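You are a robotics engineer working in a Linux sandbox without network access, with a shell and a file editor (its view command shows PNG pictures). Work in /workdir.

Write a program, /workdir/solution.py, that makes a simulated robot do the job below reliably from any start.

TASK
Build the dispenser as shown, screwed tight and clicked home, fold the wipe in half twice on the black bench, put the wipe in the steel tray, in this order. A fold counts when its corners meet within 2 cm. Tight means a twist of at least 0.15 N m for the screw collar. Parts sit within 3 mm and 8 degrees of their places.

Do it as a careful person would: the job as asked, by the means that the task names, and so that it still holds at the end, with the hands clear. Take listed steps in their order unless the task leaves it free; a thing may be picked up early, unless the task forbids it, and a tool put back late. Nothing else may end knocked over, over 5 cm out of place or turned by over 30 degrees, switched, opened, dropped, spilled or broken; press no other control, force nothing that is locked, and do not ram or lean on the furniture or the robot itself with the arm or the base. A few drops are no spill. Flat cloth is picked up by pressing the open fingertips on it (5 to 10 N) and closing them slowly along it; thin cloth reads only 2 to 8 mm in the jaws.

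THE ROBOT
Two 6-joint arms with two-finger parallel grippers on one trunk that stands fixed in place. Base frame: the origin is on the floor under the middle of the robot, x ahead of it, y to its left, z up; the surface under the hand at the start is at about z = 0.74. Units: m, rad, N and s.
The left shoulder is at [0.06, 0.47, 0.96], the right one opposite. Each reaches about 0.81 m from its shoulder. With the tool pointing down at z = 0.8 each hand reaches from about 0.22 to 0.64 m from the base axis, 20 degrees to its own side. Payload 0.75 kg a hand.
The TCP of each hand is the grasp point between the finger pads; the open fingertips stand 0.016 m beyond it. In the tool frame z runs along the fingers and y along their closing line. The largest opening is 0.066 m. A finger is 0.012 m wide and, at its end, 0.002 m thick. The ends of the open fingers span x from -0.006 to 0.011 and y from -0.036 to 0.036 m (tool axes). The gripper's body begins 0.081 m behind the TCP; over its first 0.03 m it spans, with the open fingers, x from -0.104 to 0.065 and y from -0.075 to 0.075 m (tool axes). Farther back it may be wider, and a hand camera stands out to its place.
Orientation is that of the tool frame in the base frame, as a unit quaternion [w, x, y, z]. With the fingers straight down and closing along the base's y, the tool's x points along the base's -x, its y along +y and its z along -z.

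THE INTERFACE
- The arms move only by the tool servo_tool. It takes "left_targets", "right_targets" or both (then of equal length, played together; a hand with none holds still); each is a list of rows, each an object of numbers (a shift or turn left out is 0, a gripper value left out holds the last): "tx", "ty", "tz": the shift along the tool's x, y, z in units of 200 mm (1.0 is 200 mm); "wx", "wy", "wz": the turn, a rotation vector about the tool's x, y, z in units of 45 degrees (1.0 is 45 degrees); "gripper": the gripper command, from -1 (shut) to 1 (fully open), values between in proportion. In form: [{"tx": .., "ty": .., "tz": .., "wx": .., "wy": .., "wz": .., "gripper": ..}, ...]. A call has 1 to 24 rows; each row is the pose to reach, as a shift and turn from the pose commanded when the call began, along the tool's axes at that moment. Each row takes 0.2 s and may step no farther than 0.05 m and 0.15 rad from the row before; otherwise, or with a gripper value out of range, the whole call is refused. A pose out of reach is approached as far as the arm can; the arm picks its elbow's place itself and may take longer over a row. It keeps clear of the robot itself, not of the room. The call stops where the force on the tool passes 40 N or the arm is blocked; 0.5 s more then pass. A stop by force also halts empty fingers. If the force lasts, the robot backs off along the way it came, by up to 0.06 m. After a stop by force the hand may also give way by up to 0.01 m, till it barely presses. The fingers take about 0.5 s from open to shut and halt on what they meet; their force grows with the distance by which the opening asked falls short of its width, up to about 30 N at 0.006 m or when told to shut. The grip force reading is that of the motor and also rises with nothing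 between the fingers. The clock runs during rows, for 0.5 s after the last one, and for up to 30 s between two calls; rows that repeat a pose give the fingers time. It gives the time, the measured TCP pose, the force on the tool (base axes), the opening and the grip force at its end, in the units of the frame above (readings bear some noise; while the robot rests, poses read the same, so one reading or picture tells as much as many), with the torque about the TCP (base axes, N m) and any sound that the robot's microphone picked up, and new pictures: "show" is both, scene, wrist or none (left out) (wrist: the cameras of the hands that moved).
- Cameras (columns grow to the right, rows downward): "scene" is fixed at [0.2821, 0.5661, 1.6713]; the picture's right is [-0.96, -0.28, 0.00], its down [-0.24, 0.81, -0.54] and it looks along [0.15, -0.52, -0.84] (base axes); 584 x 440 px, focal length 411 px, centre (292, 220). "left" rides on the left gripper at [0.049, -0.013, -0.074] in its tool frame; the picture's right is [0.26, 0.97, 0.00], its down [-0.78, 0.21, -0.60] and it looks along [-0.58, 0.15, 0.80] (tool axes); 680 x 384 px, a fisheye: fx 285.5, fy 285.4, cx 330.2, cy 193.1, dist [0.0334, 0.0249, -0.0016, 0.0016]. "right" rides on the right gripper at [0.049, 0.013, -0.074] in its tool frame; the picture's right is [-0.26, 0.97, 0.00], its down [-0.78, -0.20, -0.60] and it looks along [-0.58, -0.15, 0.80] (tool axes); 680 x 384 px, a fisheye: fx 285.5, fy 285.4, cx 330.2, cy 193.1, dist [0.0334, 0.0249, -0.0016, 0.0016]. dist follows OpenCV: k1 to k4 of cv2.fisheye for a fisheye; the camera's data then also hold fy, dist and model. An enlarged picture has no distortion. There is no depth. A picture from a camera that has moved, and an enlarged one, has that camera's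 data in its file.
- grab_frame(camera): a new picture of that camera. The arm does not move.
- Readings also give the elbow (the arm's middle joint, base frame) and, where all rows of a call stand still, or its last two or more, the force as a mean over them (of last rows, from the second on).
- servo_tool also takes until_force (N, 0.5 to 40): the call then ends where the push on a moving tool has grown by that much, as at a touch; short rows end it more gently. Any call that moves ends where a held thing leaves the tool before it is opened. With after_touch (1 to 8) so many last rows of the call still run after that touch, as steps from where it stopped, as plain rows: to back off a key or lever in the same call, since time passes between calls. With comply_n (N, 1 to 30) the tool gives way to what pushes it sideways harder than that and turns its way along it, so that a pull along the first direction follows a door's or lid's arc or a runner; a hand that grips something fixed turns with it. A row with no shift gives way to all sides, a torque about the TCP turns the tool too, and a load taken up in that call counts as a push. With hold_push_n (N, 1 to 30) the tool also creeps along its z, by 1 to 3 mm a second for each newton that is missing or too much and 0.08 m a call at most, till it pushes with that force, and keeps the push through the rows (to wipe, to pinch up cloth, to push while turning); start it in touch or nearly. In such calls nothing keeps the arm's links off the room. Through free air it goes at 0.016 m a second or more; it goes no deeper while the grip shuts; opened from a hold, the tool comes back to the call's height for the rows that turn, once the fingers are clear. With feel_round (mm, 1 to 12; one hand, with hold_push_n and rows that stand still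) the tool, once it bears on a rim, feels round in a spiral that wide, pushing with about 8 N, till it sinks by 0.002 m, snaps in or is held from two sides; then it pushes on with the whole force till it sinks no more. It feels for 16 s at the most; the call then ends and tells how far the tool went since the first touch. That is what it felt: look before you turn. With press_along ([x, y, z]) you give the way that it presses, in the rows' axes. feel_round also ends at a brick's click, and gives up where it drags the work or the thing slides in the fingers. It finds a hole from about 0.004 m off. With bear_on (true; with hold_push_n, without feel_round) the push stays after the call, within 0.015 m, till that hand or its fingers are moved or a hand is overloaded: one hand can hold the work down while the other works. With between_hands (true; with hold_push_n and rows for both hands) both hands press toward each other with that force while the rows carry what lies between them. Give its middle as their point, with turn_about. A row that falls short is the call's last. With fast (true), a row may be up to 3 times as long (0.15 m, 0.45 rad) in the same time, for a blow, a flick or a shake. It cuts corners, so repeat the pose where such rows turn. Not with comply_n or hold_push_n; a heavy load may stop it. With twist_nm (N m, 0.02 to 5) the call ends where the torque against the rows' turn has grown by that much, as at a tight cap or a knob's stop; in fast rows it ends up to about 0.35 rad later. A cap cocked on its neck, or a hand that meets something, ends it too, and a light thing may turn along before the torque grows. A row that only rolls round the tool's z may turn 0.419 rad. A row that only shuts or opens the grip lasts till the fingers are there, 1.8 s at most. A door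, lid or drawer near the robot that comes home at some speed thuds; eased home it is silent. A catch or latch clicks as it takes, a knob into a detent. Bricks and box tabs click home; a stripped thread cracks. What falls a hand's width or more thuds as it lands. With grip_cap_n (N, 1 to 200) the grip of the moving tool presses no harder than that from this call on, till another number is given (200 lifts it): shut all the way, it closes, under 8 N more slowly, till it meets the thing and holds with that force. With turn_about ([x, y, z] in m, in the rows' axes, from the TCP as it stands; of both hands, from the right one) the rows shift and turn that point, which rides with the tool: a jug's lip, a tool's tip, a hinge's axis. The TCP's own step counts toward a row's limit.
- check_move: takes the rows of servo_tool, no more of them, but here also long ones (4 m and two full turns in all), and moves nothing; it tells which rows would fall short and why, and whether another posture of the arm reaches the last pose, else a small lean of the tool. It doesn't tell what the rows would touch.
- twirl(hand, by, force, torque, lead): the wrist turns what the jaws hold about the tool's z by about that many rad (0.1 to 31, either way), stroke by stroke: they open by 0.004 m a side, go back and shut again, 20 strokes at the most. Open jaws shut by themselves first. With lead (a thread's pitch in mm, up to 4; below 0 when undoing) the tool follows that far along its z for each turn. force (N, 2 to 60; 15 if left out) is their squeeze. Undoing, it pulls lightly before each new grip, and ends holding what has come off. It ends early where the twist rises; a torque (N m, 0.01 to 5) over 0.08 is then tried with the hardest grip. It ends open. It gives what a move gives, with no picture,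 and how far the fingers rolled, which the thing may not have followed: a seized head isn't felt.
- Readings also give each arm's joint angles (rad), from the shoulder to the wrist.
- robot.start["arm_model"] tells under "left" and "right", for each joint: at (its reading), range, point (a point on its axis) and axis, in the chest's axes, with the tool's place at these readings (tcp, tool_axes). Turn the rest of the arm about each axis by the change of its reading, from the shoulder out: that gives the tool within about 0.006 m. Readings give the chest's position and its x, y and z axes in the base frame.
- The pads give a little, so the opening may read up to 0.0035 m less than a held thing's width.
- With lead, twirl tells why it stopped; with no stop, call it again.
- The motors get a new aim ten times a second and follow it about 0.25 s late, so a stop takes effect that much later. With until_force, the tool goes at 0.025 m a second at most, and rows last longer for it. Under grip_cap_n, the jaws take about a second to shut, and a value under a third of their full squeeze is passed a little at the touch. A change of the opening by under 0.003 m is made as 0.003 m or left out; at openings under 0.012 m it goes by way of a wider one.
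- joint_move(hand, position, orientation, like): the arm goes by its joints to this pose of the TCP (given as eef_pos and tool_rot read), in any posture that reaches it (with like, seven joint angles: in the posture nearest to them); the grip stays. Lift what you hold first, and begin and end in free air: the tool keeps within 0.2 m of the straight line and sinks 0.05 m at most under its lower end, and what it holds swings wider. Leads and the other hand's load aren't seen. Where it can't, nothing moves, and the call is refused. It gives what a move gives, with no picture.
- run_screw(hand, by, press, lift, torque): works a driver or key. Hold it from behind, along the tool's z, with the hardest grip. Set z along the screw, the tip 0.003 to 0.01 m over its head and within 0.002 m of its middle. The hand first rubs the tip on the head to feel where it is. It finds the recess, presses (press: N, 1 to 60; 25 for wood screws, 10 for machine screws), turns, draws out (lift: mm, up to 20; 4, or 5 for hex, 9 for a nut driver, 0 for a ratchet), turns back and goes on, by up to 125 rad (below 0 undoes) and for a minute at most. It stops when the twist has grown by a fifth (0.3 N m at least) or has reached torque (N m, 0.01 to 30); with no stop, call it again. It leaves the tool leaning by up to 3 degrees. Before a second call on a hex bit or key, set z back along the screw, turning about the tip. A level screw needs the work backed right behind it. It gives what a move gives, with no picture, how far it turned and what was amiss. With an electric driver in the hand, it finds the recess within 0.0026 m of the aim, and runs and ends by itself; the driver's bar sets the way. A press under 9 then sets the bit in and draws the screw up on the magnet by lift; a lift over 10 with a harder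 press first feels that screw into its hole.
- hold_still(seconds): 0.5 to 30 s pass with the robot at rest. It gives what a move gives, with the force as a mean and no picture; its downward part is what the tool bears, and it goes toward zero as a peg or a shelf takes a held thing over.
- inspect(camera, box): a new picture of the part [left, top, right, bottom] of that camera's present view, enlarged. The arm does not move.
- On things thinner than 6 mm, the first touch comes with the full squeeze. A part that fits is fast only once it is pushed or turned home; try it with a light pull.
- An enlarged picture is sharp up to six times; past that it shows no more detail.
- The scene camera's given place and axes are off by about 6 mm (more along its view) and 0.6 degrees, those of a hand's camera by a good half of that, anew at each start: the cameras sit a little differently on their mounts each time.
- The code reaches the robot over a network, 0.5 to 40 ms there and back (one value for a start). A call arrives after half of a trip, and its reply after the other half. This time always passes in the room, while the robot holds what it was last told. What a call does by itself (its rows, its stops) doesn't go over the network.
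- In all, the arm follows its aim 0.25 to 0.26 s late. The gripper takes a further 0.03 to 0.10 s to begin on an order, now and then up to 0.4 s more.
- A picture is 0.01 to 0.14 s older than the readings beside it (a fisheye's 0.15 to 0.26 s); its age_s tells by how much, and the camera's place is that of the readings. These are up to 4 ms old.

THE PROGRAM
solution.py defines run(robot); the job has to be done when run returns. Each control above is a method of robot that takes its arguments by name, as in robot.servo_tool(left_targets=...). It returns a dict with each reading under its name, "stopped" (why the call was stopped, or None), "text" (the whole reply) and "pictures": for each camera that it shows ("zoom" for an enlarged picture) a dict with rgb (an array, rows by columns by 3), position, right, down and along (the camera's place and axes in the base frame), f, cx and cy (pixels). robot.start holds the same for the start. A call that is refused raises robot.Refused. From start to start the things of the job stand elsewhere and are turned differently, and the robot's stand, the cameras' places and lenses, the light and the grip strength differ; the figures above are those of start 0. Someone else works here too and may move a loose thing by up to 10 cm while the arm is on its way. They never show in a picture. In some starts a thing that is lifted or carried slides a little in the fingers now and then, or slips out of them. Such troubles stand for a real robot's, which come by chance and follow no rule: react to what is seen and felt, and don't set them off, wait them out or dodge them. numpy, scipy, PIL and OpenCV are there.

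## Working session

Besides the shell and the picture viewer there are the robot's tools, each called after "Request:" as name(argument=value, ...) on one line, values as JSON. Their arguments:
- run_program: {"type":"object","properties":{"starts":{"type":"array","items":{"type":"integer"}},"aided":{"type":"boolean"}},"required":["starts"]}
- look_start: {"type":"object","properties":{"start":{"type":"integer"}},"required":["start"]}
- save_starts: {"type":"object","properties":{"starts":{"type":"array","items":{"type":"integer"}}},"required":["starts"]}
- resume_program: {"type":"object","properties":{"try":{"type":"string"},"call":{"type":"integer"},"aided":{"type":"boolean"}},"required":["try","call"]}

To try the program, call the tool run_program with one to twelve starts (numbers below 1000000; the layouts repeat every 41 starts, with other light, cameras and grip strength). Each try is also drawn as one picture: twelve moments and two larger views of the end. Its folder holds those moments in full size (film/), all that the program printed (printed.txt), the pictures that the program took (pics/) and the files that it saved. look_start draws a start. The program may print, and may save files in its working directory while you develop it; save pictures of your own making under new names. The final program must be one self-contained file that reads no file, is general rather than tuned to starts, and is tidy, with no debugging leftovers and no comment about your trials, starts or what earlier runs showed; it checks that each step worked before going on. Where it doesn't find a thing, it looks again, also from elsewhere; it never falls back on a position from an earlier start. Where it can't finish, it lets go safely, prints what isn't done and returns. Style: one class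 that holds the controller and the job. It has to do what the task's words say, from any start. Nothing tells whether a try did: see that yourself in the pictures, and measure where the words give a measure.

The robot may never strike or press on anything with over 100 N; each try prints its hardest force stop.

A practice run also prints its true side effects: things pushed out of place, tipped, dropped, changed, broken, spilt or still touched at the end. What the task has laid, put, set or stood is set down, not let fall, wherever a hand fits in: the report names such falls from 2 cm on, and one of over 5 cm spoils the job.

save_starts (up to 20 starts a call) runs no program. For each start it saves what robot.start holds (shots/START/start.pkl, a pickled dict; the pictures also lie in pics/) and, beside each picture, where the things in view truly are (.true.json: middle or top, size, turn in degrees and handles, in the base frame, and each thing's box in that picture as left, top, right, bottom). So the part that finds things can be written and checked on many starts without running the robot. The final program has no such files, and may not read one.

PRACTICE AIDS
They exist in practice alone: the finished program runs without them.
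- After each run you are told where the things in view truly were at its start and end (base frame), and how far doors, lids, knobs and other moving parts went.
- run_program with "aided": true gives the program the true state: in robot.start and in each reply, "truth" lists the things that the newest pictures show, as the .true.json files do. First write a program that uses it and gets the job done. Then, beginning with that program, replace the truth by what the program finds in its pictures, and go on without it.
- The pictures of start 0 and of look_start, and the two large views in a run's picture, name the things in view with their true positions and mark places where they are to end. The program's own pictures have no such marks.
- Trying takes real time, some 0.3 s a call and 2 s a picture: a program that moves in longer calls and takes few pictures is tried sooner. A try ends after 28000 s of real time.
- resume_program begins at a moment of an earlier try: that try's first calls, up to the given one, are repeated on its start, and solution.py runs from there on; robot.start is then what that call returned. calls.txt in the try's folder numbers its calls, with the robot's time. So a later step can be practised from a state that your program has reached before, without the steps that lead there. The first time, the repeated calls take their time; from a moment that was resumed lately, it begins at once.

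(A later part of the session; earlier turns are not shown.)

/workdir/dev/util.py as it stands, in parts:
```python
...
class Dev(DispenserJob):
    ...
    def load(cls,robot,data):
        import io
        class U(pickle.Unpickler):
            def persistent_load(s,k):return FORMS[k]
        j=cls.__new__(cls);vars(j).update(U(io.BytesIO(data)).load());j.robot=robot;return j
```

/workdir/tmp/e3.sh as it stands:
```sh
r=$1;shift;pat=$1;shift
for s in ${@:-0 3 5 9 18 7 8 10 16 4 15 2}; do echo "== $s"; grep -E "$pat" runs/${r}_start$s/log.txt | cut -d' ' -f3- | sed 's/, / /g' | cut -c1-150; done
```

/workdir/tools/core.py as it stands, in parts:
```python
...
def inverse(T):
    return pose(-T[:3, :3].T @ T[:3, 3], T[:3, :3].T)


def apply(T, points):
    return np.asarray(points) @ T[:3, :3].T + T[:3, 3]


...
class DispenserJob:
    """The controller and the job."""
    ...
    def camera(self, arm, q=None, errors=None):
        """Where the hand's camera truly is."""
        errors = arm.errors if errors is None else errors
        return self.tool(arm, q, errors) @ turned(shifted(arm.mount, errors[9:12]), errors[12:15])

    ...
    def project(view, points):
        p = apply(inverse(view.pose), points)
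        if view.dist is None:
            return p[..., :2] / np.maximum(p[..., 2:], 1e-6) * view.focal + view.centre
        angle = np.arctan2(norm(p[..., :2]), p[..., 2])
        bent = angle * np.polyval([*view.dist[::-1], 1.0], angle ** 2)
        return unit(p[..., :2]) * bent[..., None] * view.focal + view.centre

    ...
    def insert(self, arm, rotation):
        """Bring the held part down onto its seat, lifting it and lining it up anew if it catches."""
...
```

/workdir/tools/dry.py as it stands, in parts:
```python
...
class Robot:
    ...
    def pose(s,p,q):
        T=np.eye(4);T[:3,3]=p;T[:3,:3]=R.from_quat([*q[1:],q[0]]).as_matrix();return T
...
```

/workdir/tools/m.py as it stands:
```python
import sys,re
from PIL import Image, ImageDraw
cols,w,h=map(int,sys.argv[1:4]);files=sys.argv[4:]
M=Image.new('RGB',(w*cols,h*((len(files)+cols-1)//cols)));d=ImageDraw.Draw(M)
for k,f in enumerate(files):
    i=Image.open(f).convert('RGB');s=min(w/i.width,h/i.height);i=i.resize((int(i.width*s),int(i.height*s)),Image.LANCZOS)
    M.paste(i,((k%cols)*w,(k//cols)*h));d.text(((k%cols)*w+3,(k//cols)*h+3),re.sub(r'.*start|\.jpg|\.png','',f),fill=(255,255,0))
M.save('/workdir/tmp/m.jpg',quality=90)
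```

View /workdir/tmp/a.jpg

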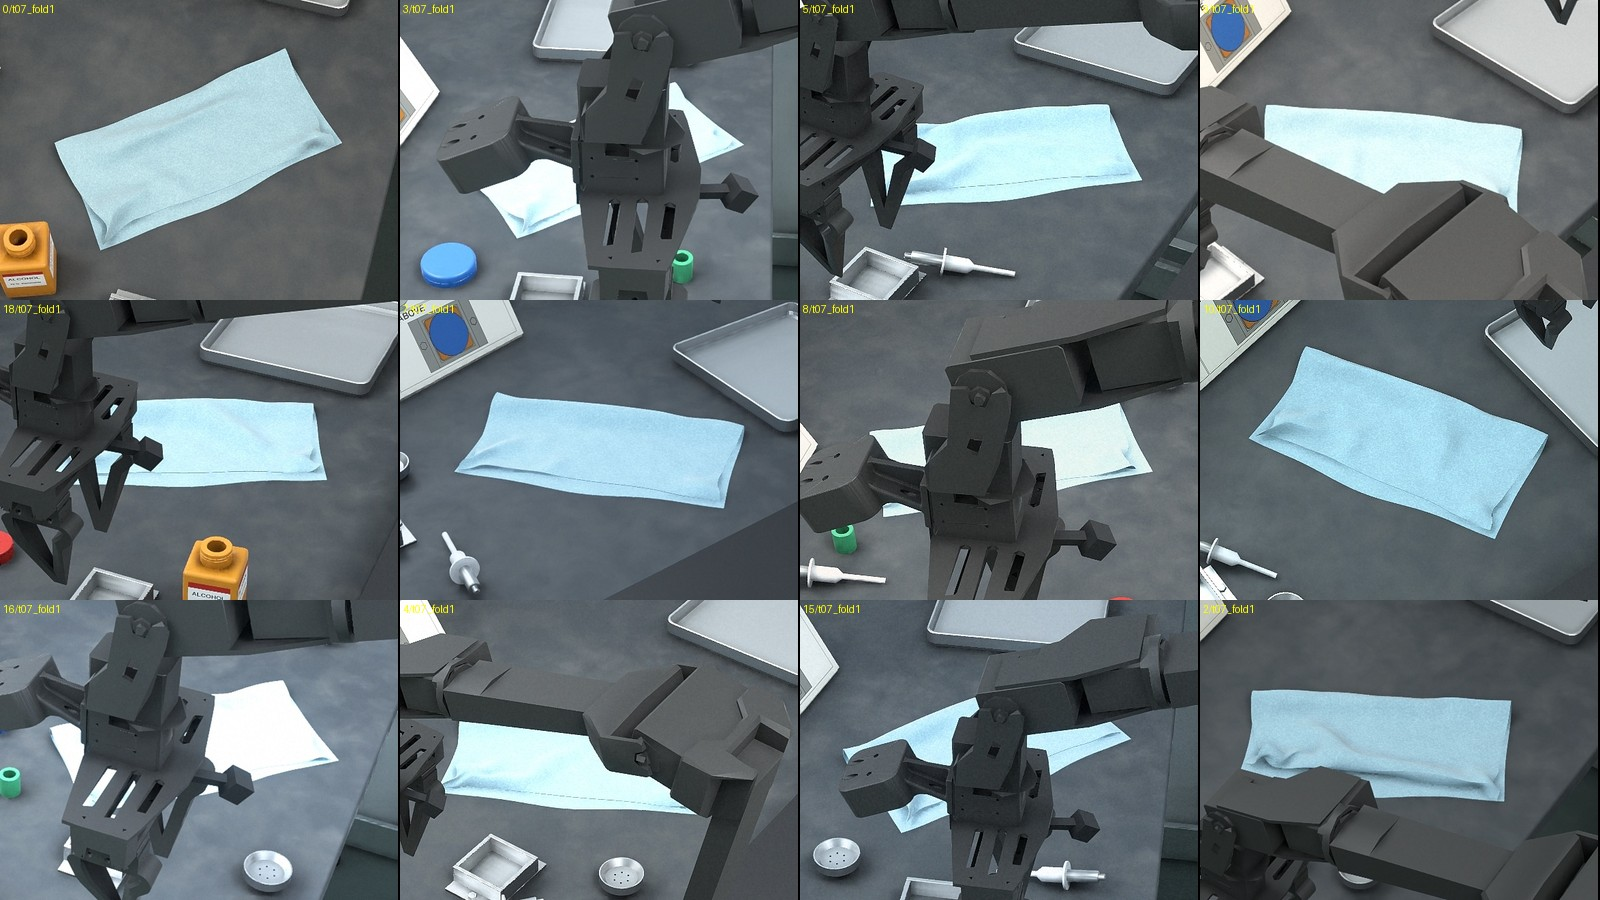

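View /workdir/tmp/m.jpg

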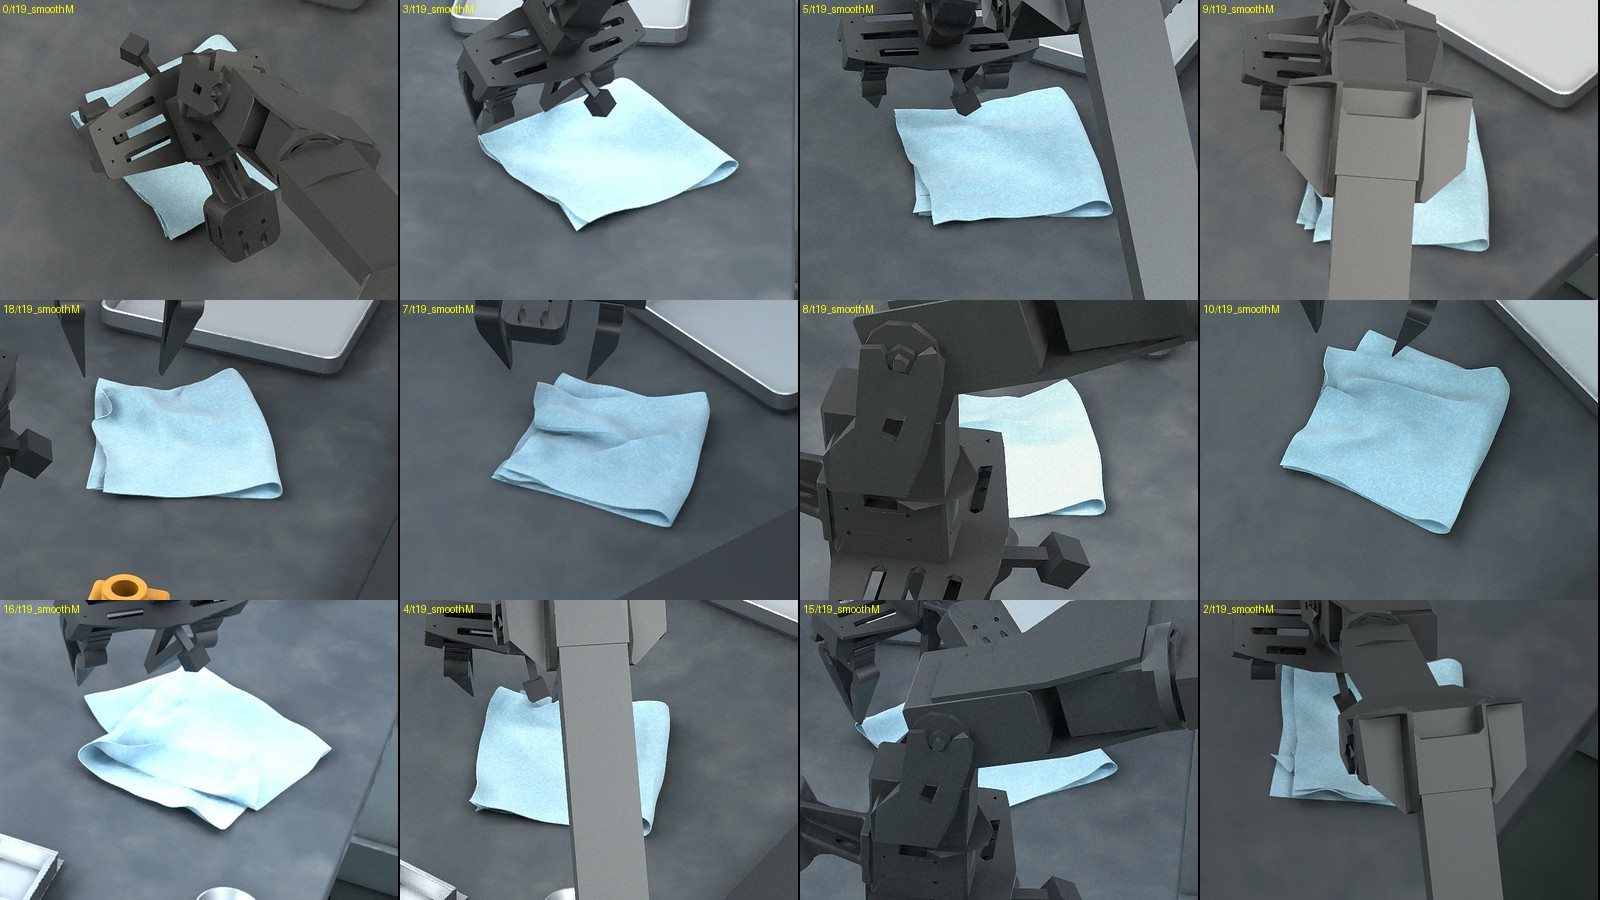

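```bash
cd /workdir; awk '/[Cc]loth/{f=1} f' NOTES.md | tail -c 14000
```

```text
(no output)
```

```bash
cd /workdir
python tools/m.py 4 400 300 $(for s in 0 3 5 9 18 7 8 10 16 4 15 2; do ls runs/035_start$s/t*_smoothC.jpg; done) && cp tmp/m.jpg tmp/a.jpg && python tools/m.py 4 400 300 $(for s in 0 3 5 9 18 7 8 10 16 4 15 2; do ls runs/035_start$s/t*_peer.jpg; done); bash tmp/e3.sh 035 "smooth |walk" | cut -c1-110 | head -60
```

```text
== 0
smooth left 0.1469 [ 229.3 -193.5   -0. ]
walk 0 [100.7  13.7   6.3] [37.8 13.4 10.8] [  4.6 -10.7   2.4]
walk 1 [50.3 16.8  7.6] [37.8 16.8  6.4] [ 5.  -8.4  5.7]
walk 2 [49.5 18.9  6.6] [-13.1  19.5  11.5] [  4.7 -11.2   1.4]
smooth left 1.5156 [ 0.535 -0.451  0.   ]
walk 0 [106.7  27.7  10.1] [44.2 27.5 14.4] [  5.5 -13.5   0.2]
walk 1 [55.4 24.7 11.2] [42.6 24.7 10. ] [ 0.  -5.6  3.3]
walk 2 [54.5 21.5  9.7] [-7.5 21.8 14.6] [  5.1 -11.7   0.1]
== 3
smooth left 0.0920 [ 176.  -177.6   -0. ]
walk 0 [99.9 14.9  4.8] [37.2 15.2  9.4] [  3.8 -11.6   0.7]
walk 1 [51.6 17.4  6.4] [39.5 17.4  5.3] [ 0.5 -3.6  3.8]
walk 2 [49.1 18.9  4.9] [-13.9  19.5   9.8] [ 3.1 -6.8  0.8]
smooth left 1.1511 [ 0.422 -0.426 -0.   ]
walk 0 [104.7  25.4   6.3] [42.1 25.6 10.8] [  5.4 -13.   -0.4]
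walk 1 [52.5 23.1  8. ] [39.6 23.1  6.8] [ 1.3 -4.1  4.7]
walk 2 [54.4 21.3  6.5] [-8.6 21.2 11.2] [  6.2 -11.5  -0.5]
== 5
smooth left 0.0570 [ 135.  -147.6   -0. ]
walk 0 [101.3  17.2   3.1] [38.1 17.2  7.6] [  4.8 -11.3   0.7]
walk 1 [49.9 18.4  4.5] [37.4 18.5  3.4] [-4.6  2.7  5.1]
walk 2 [46.7 19.5  3.6] [-16.   19.7   8.8] [-0.8 -2.2  1.5]
smooth left 1.0339 [ 0.405 -0.443 -0.   ]
walk 0 [104.5  22.1   5.5] [41.6 21.8  9.9] [ 2.8 -8.7  0.4]
walk 1 [54.1 22.1  7.3] [41.4 22.   6.2] [-6.9  6.3  4.8]
walk 2 [54.4 21.2  5.6] [-9.  21.  10.4] [-2.2 -0.2  2.3]
== 9
smooth left 0.0155 [ 68.9 -72.5  -0. ]
walk 0 [100.6  13.7   4. ] [38.  13.7  8.9] [ 3.4 -8.8  3.7]
walk 1 [46.5 17.   5.4] [36.  17.   4.5] [-2.4 -0.1  5. ]
walk 2 [47.  19.8  4.3] [-15.2  20.2   9.2] [ 1.4 -5.6  2.7]
smooth left 0.5831 [ 0.344 -0.362 -0.   ]
walk 0 [106.4  26.1   6.9] [43.6 26.  11.2] [ 2.1 -7.9  2.4]
walk 1 [55.6 23.8  8.1] [42.4 23.7  6.9] [-5.   4.2  6.4]
walk 2 [55.1 22.1  6.7] [-7.7 21.5 11.4] [-1.7 -1.5  4.4]
== 18
smooth left 0.0325 [  79.6 -127.2   -0. ]
walk 0 [95.9 12.8  5.3] [33.  12.9 10.1] [-6.5 10.6  2.6]
walk 1 [48.5 15.3  6. ] [35.4 15.4  4.9] [-8.   8.5  5.9]
walk 2 [46.7 19.2  4.9] [-16.2  19.4   9.9] [-3.5  2.9  5.1]
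smooth right 0.3769 [-79.6 127.2   0. ]
walk 0 [98.  21.8  4.8] [35.7 21.9  9.9] [-8.5 -8.   8.6]
walk 1 [47.5 20.6  6.4] [36.3 20.6  5.5] [-11.3 -10.7   8.8]
walk 2 [48.3 18.1  4.9] [-14.   18.3   9.8] [-11.3  -9.2   8.5]
== 7
smooth left 0.2538 [ 290.1 -275.4   -0. ]
walk 0 [102.7  14.8   7. ] [39.5 15.1 11.2] [  4.2 -10.7   2.2]
walk 1 [52.2 17.   8.4] [39.4 17.   7.3] [ 2.7 -8.   2.3]
walk 2 [51.1 19.2  7.2] [-12.   19.3  12.1] [  4.3 -10.    1.7]
smooth right 0.6491 [ 72.5 -68.9  -0. ]
walk 0 [99.  26.8  2.6] [36.2 26.2  7.3] [-7.7 -7.6 10. ]
walk 1 [47.5 25.1  4.3] [34.7 25.1  3.3] [-8.  -8.   9.2]
walk 2 [49.7 23.1  2.6] [-13.4  22.8   7.7] [-10.6  -9.8   9.2]
== 8
smooth left 0.0625 [ 102.  -172.1   -0. ]
walk 0 [92.4 14.1  1.8] [32.1 13.5  6.4] [-3.9  3.6  4.2]
walk 1 [46.5 15.6  3.3] [33.9 15.5  2.2] [-9.6  9.8  5.9]
walk 2 [43.7 18.7  2.3] [-16.7  18.4   7.5] [-9.1  9.6  6.7]
smooth right 0.6311 [-102.   172.1    0. ]
```

View /workdir/tmp/a.jpg

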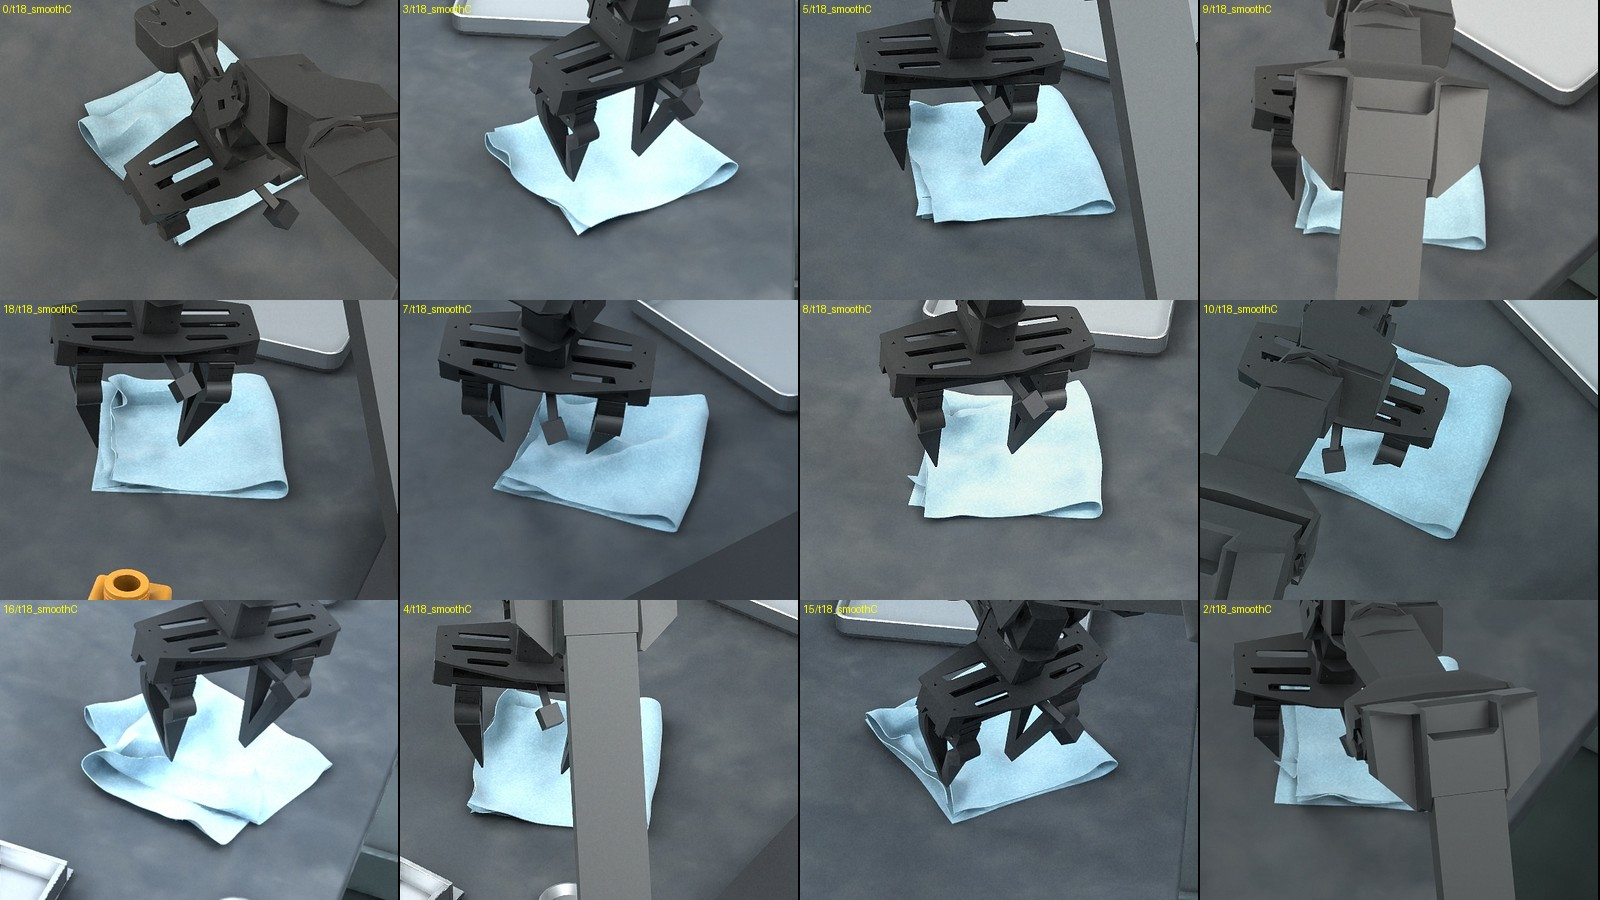

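View /workdir/tmp/m.jpg

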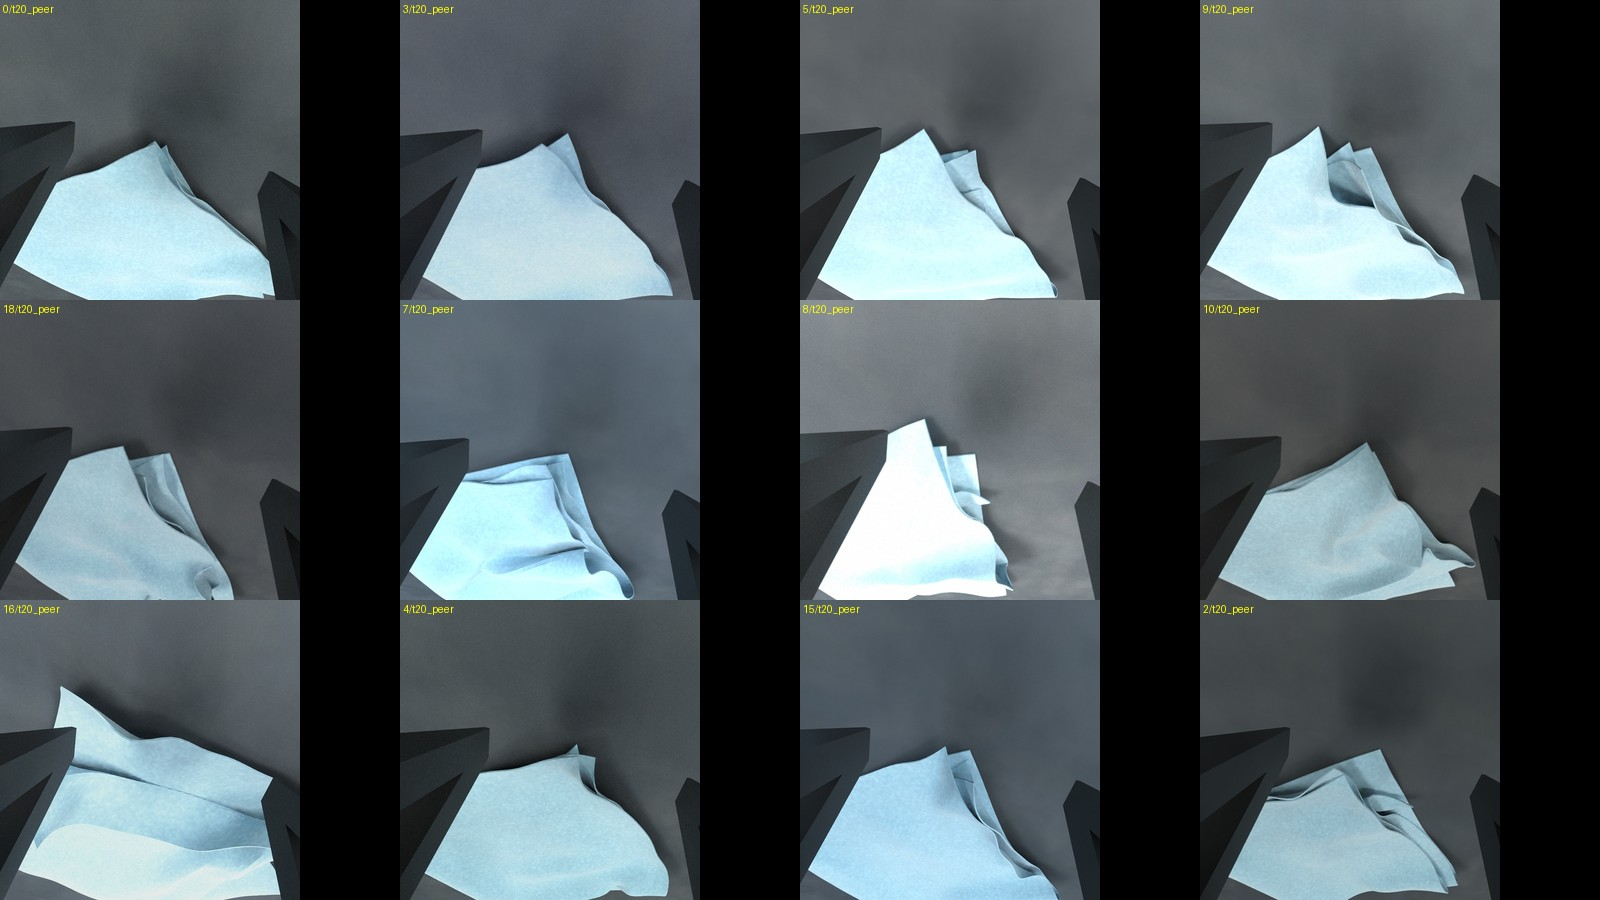

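```bash
cd /workdir && python - <<'E'
import json,glob,numpy as np
for s in range(20):
    f=f'shots/{s}/pics/000_scene.true.json'
    g=glob.glob(f'shots/{s}/**/*scene*.true.json',recursive=True)
    t=json.load(open(g[0]))
    t=t if isinstance(t,list) else t.get('things',t)
    d={w['name']:w for w in t}
    if s==0:print(d.keys())
    w=d['wipe'];c=np.array(w['own_corners'])[:,:2]
    get=lambda n:[ (np.array(v.get('centre',v.get('middle',v.get('top'))))[:2]*1000).round().astype(int).tolist() for k,v in d.items() if n in k][:1]
    e=c[1]-c[0]
    print(s,'centre',(c.mean(0)*1000).round(),'yaw',round((np.degrees(np.arctan2(e[1],e[0]))+45)%90-45),'tray',get('tray'),'nest',get('nest'),'stand',get('stand'),'leaf',get('leaf') or get('card') or get('sheet'))
E
cat tools/dry.py | head -70; cat dev/plan1.py; python tools/m.py 3 584 440 $(for s in 6 13 11 12 16 1; do ls shots/$s/pics/*scene.png; done)
```

```text
dict_keys(['dispenser bottle', 'dispenser pump', 'travel lock sleeve', 'screw collar', 'pump dish', 'dust cover', 'wipe', 'black bench', 'tray', 'steel tray', 'pump stand'])
0 centre [452. -33.] yaw -2 tray [[460, -335]] nest [] stand [[585, 390]] leaf []
1 centre [431. -41.] yaw -2 tray [[460, -335]] nest [] stand [[585, 390]] leaf [[770, 227]]
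2 centre [495. -24.] yaw 8 tray [[510, -335]] nest [] stand [[635, 390]] leaf []
3 centre [482. -16.] yaw 1 tray [[460, -335]] nest [] stand [[585, 390]] leaf []
4 centre [443. -18.] yaw 2 tray [[410, -335]] nest [] stand [[535, 390]] leaf []
5 centre [508.  16.] yaw -1 tray [[460, -285]] nest [] stand [[585, 440]] leaf [[790, 221]]
6 centre [ 554. -190.] yaw -1 tray [[510, -485]] nest [] stand [[635, 240]] leaf []
7 centre [421.  -3.] yaw 3 tray [[460, -335]] nest [] stand [[585, 390]] leaf []
8 centre [381.  26.] yaw 7 tray [[410, -285]] nest [] stand [[535, 440]] leaf []
9 centre [441.  42.] yaw -5 tray [[460, -285]] nest [] stand [[585, 440]] leaf []
10 centre [454.  12.] yaw -1 tray [[410, -285]] nest [] stand [[535, 440]] leaf []
11 centre [461. -99.] yaw -1 tray [[410, -435]] nest [] stand [[535, 290]] leaf []
12 centre [370.  16.] yaw 6 tray [[410, -285]] nest [] stand [[535, 440]] leaf [[750, 123]]
13 centre [ 520. -125.] yaw 3 tray [[560, -435]] nest [] stand [] leaf []
14 centre [ 505. -126.] yaw -3 tray [[460, -435]] nest [] stand [] leaf []
15 centre [461. -51.] yaw 4 tray [[460, -335]] nest [] stand [[585, 390]] leaf []
16 centre [480. -22.] yaw 0 tray [[460, -335]] nest [] stand [[585, 390]] leaf []
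17 centre [462. -92.] yaw 0 tray [[460, -385]] nest [] stand [[585, 340]] leaf []
18 centre [453.   6.] yaw 1 tray [[410, -285]] nest [] stand [[535, 440]] leaf []
19 centre [520. -53.] yaw 1 tray [] nest [] stand [[635, 390]] leaf []
"""Run solution.py against a crude stand-in robot, to catch coding slips."""
import sys,os,pickle,runpy,numpy as np,copy,shutil
from scipy.spatial.transform import Rotation as R
class Robot:
    class Refused(Exception):pass
    def __init__(s,n):
        s.start=pickle.load(open(f'/workdir/shots/{n}/start.pkl','rb'));s.st={k:v for k,v in s.start.items() if k!='pictures'}
        import json,glob
        t=json.load(open(glob.glob(f'/workdir/shots/{n}/pics/*scene*.true.json')[0]));s.truth=s.start['truth']=t if isinstance(t,list) else t.get('things',t.get('truth'))
        s.T={a:s.pose(s.st[a+'_eef_pos'],s.st[a+'_tool_rot']) for a in('left','right')};s.T0=copy.deepcopy(s.T)
    def pose(s,p,q):
        T=np.eye(4);T[:3,3]=p;T[:3,:3]=R.from_quat([*q[1:],q[0]]).as_matrix();return T
    def reply(s,**more):
        for a,T in s.T.items():
            q=R.from_matrix(T[:3,:3]).as_quat();s.st[a+'_eef_pos']=T[:3,3].tolist();s.st[a+'_tool_rot']=[q[3],*q[:3]]
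        return dict(s.st,stopped=None,text='',truth=s.truth,**more)
    def servo_tool(s,left_targets=None,right_targets=None,**o):
        if left_targets and right_targets:assert len(left_targets)==len(right_targets)
        for a,rows in(('left',left_targets),('right',right_targets)):
            if not rows:continue
            assert len(rows)<=24;last=np.eye(4)
            for r in rows:
                S=np.eye(4);S[:3,3]=[r.get(k,0)*.2 for k in('tx','ty','tz')];S[:3,:3]=R.from_rotvec([r.get(k,0)*np.pi/4 for k in('wx','wy','wz')]).as_matrix()
                D=np.linalg.inv(last)@S;last=S
                if max(np.linalg.norm(D[:3,3])/.05,R.from_matrix(D[:3,:3]).magnitude()/.15)>(3 if o.get('fast') else 1):raise s.Refused('long row')
                if 'gripper' in r:s.st[a+'_grip_width']=max(0.002,(r['gripper']+1)*.033)
            s.T[a]=s.T[a]@last
        s.st['clock']+=0.5+0.2*len(left_targets or right_targets)
        return s.reply()
    def hold_still(s,seconds):s.st['clock']+=seconds;return s.reply()
    def joint_move(s,hand,position,orientation,like):s.T[hand]=s.pose(position,orientation);return s.reply()
    def pic(s,c):
        p=dict(s.start['pictures'][c])
        if c in s.T:
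            D=s.T[c]@np.linalg.inv(s.T0[c]);p['position']=D[:3,:3]@p['position']+D[:3,3]
            for k in('right','down','along'):p[k]=D[:3,:3]@p[k]
        return p
    def grab_frame(s,camera):return s.reply(pictures={camera:s.pic(camera)})
    def inspect(s,camera,box):return s.reply(pictures={'zoom':s.pic(camera)})
if __name__=='__main__':
    d='/workdir/tmp/dry/'+sys.argv[1];shutil.rmtree(d,ignore_errors=True);os.makedirs(d);os.chdir(d)
    g={};exec(compile(open('/workdir/solution.py').read(),'/workdir/solution.py','exec'),g);J=g['DispenserJob'];old=J.find_wipe
    def find_wipe(j,*a,**k):
        w=j.wipe.copy()
        try:r=old(j,*a,**k)
        finally:j.wipe=w
        return r
    J.find_wipe=find_wipe
    g['run'](Robot(int(sys.argv[1])))
def main(j,robot):
    j.begin();j.map_room();t=time.time();p=j.plan_first_fold(j.wipe)
    if p.cost>=100:print(j.layout,'no plan',round(time.time()-t));return
    q=j.plan_second_fold(p.result);a,b=q.routes;m=j.plan_route(a.arm,a.target@EAR,a.target,MATCHING,1e9)
    f=lambda P:(P[:,:2]*1000).round().astype(int).tolist()
    print(j.layout,round(time.time()-t),'s',round(p.cost,1),a.arm.name,[round(float(r.cost),1) for r in p.routes+q.routes+[m]],f(p.result[:2]),f(q.result))
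```

View /workdir/tmp/m.jpg

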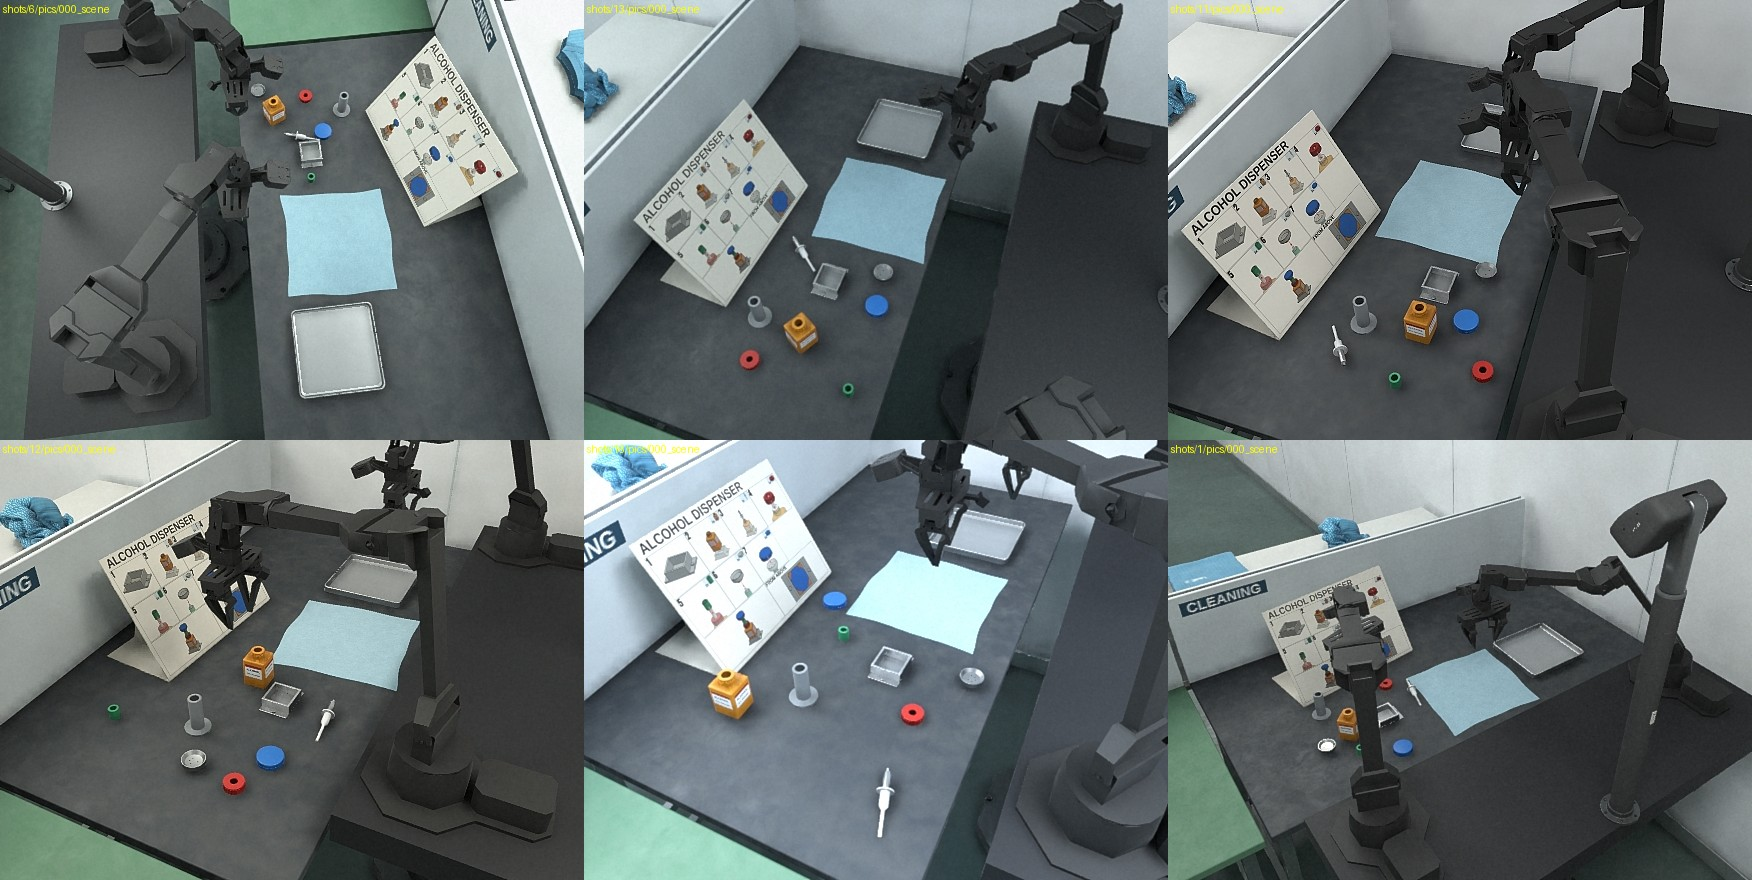

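```bash
cd /workdir && sed -n 1,120p src/30_vision.py
```

```text
    # ------------------------------------------------------------------ cameras

    def make_view(self, arm, picture):
        """A hand camera's picture with the readings that belong to it."""
        q = self.backward(arm, self.given_pose(picture) @ inverse(arm.mount))
        return Record(arm=arm, q=q, width=arm.width, rgb=picture['rgb'] * arm.balance, dist=picture.get('dist'),
                      focal=np.array([picture['f'], picture.get('fy', picture['f'])]),
                      centre=np.array([picture['cx'], picture['cy']]) - 0.5, pose=self.camera(arm, q))

    def look(self, arm, points=None):
        """A picture from the resting hand, enlarged round these points if any are given."""
        if not arm.rested:
            self.call('hold_still', seconds=0.5)
            arm.rested = True
        if points is None:
            return self.make_view(arm, self.robot.grab_frame(camera=arm.name)['pictures'][arm.name])
        whole = self.imagine(arm, self.tool(arm))
        limit = np.array(whole.rgb.shape[1::-1])
        pixels = np.clip(self.project(whole, points), 0, limit)
        half = np.clip(np.ptp(pixels, axis=0).max() / 2 + 18, 56, limit[1] / 2)
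        middle = np.clip((pixels.min(0) + pixels.max(0)) / 2, half, limit - half)
        reply = self.robot.inspect(camera=arm.name, box=np.r_[middle - half, middle + half].round().tolist())
        return self.make_view(arm, reply['pictures']['zoom'])

    def imagine(self, arm, T):
        """The geometry of the view that the hand would have at this pose."""
        q = self.joints(arm, T)
        return Record(**{**vars(arm.lens), 'q': q, 'width': arm.width, 'pose': self.camera(arm, q)})

    @staticmethod
    def white_balance(rgb):
        """Gains that take the colour cast out of a picture of mostly grey things."""
        pixels = rgb[(rgb.min(2) > 35) & (rgb.max(2) < 160)].astype(np.float32)
        return 1 / np.median(pixels / pixels.mean(1, keepdims=True), axis=0)

    def camera(self, arm, q=None, errors=None):
        """Where the hand's camera truly is."""
        errors = arm.errors if errors is None else errors
        return self.tool(arm, q, errors) @ turned(shifted(arm.mount, errors[9:12]), errors[12:15])

    @staticmethod
    def project(view, points):
        p = apply(inverse(view.pose), points)
        if view.dist is None:
            return p[..., :2] / np.maximum(p[..., 2:], 1e-6) * view.focal + view.centre
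        angle = np.arctan2(norm(p[..., :2]), p[..., 2])
        bent = angle * np.polyval([*view.dist[::-1], 1.0], angle ** 2)
        return unit(p[..., :2]) * bent[..., None] * view.focal + view.centre

    @staticmethod
    def rays(view, pixels):
        """Directions (base axes) in which these pixels look."""
        p = (np.asarray(pixels, float) - view.centre) / view.focal
        if view.dist is None:
            angle = np.arctan(norm(p))
        else:
            table = np.linspace(0, 1.5, 600)
            angle = np.interp(norm(p), table * np.polyval([*view.dist[::-1], 1.0], table ** 2), table)
        local = np.concatenate([unit(p) * np.sin(angle)[..., None], np.cos(angle)[..., None]], axis=-1)
        return local @ view.pose[:3, :3].T

    def on_plane(self, view, pixels, height):
        rays, eye = self.rays(view, pixels), view.pose[:3, 3]
        return eye + rays * ((height - eye[2]) / np.minimum(rays[..., 2:], -0.02))

    def in_sight(self, view, points, margin=3):
        """Which points lie in the picture and not behind the hand's own fingers."""
        pixels = self.project(view, points)
        rows, columns = view.rgb.shape[:2]
        seen = np.all((pixels > margin) & (pixels < np.array([columns, rows]) - 1 - margin), axis=-1)
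        seen &= unit(points - view.pose[:3, 3]) @ view.pose[:3, 2] > np.cos(1.08)
        to_tool = inverse(self.tool(view.arm, view.q))
        local, eye = apply(to_tool, points), apply(to_tool, view.pose[:3, 3])
        for side in (1, -1):
            for planes in FINGER_FACES:
                mirror, gap = np.array([1, side, 1]), Y * view.width / 2
                seen &= ~pierces(planes, local * mirror - gap, eye * mirror - gap, skin=-0.001)
        return seen

    @staticmethod
    def tint(rgb, hue):
        """How strongly (0 to 1) pixels have a hue, given as (degrees, tolerance)."""
        hsv = cv2.cvtColor(np.asarray(rgb, np.float32), cv2.COLOR_RGB2HSV)
        near = np.clip(2 - np.abs(wrap(hsv[..., 0] - hue[0], 360)) / hue[1] * 1.5, 0, 1)
        return near * hsv[..., 1] * hsv[..., 2] / (hsv[..., 2] + 15)

    # ------------------------------------------------------------------ fitting shapes to pictures

    def edges(self, view, form, T, others=(), count=130):
        """Visible edge points of a shape, their tangents (both in its frame), and which of them outline it."""
        eye = apply(inverse(T), view.pose[:3, 3])
        axes = turn(swing(Z, unit(form.middle - eye)))
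        spacing = 2 * np.pi * form.size / count
        pieces = []
        for body in form.bodies:
            flat = (body - eye) @ axes
            hull = cv2.convexHull((flat[:, :2] / flat[:, 2:] * 1000).astype(np.float32), returnPoints=False)[:, 0]
            pieces.append(resample(body[hull], spacing))
        pieces += [resample(line, spacing) for line in form.lines + form.sunk]
        source = np.concatenate([np.full(len(points), i) for i, (points, _) in enumerate(pieces)])
        points, tangents = (np.vstack(each) for each in zip(*pieces))
        seen, outline = np.ones(len(points), bool), source < len(form.bodies)
        for i, planes in enumerate(form.faces):
            seen &= ~pierces(planes, points, eye)
            outline &= (source == i) | ~pierces(planes, points, eye, skin=-0.0003, behind=1.0)
        if form.sunk:
            height, radius = form.mouth
            through = points + (eye - points) * ((height - points[:, 2]) / (eye[2] - points[:, 2]))[:, None]
            sunk = source >= len(form.bodies) + len(form.lines)
            seen[sunk] = (norm(through[sunk, :2]) < radius) & (eye[2] > height)
        placed = apply(T, points)
        seen &= self.in_sight(view, placed)
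        for other, place in others:
            local = inverse(place)
            for planes in other.faces:
                seen &= ~pierces(planes, apply(local, placed), apply(local, view.pose[:3, 3]))
        return Record(points=points[seen], tangents=tangents[seen], outline=outline[seen], source=source[seen])

    def edge_pixels(self, view, edges, T):
```

```bash
cd /workdir && cat > tmp/lk.py <<'E'
import sys,pickle,glob,numpy as np,cv2
sys.path.insert(0,'tools');from core import *
import dry
run,tag=sys.argv[1:3];ims=[]
for s in [int(a) for a in sys.argv[3:]] or [0,3,5,9,18,7,8,10,16,4,15,2]:
    d=pickle.load(open(f'runs/{run}_start{s}/t{tag}.pkl','rb'));j=DispenserJob(dry.Robot(s%41))
    v=Record(**d['views'][0]);v.arm=getattr(j,v.arm);im=cv2.imdecode(v.rgb,1)[...,::-1].copy()
    u=j.project(v,d['centre']);k=3;box=np.array([u[0]-66,u[1]-50])
    o=cv2.warpAffine(im,np.array([[k,0,-k*box[0]],[0,k,-k*box[1]]]),(400,300),flags=cv2.INTER_CUBIC)
    for p in d['own']:cv2.circle(o,tuple(((j.project(v,p)-box)*k).round().astype(int).tolist()),3,(0,0,255),1)
    cv2.drawMarker(o,(198,150),(0,255,0),0,8)
    c=j.camera(v)[:3,3] if hasattr(j,'camera') else v.pose[:3,3]
    cv2.putText(o,f"{s} {(apply(inverse(d['corner']),c)*1000).round()}",(3,14),0,0.5,(0,255,255));ims.append(o)
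while len(ims)%4:ims.append(ims[0]*0)
cv2.imwrite('tmp/m.jpg',np.vstack([np.hstack(ims[i:i+4]) for i in range(0,len(ims),4)]))
E
python tmp/lk.py 035 12
```

```text
Traceback (most recent call last):
  File "/workdir/tmp/lk.py", line 12, in <module>
    c=j.camera(v)[:3,3] if hasattr(j,'camera') else v.pose[:3,3]
      ~~~~~~~~^^^
  File "/workdir/tools/core.py", line 588, in camera
    errors = arm.errors if errors is None else errors
             ^^^^^^^^^^
AttributeError: 'types.SimpleNamespace' object has no attribute 'errors'
```

```bash
cd /workdir && sed -i "s/c=j.camera(v)\[:3,3\] if hasattr(j,'camera') else /c=/" tmp/lk.py && python tmp/lk.py 035 12
```

```text
(no output)
```

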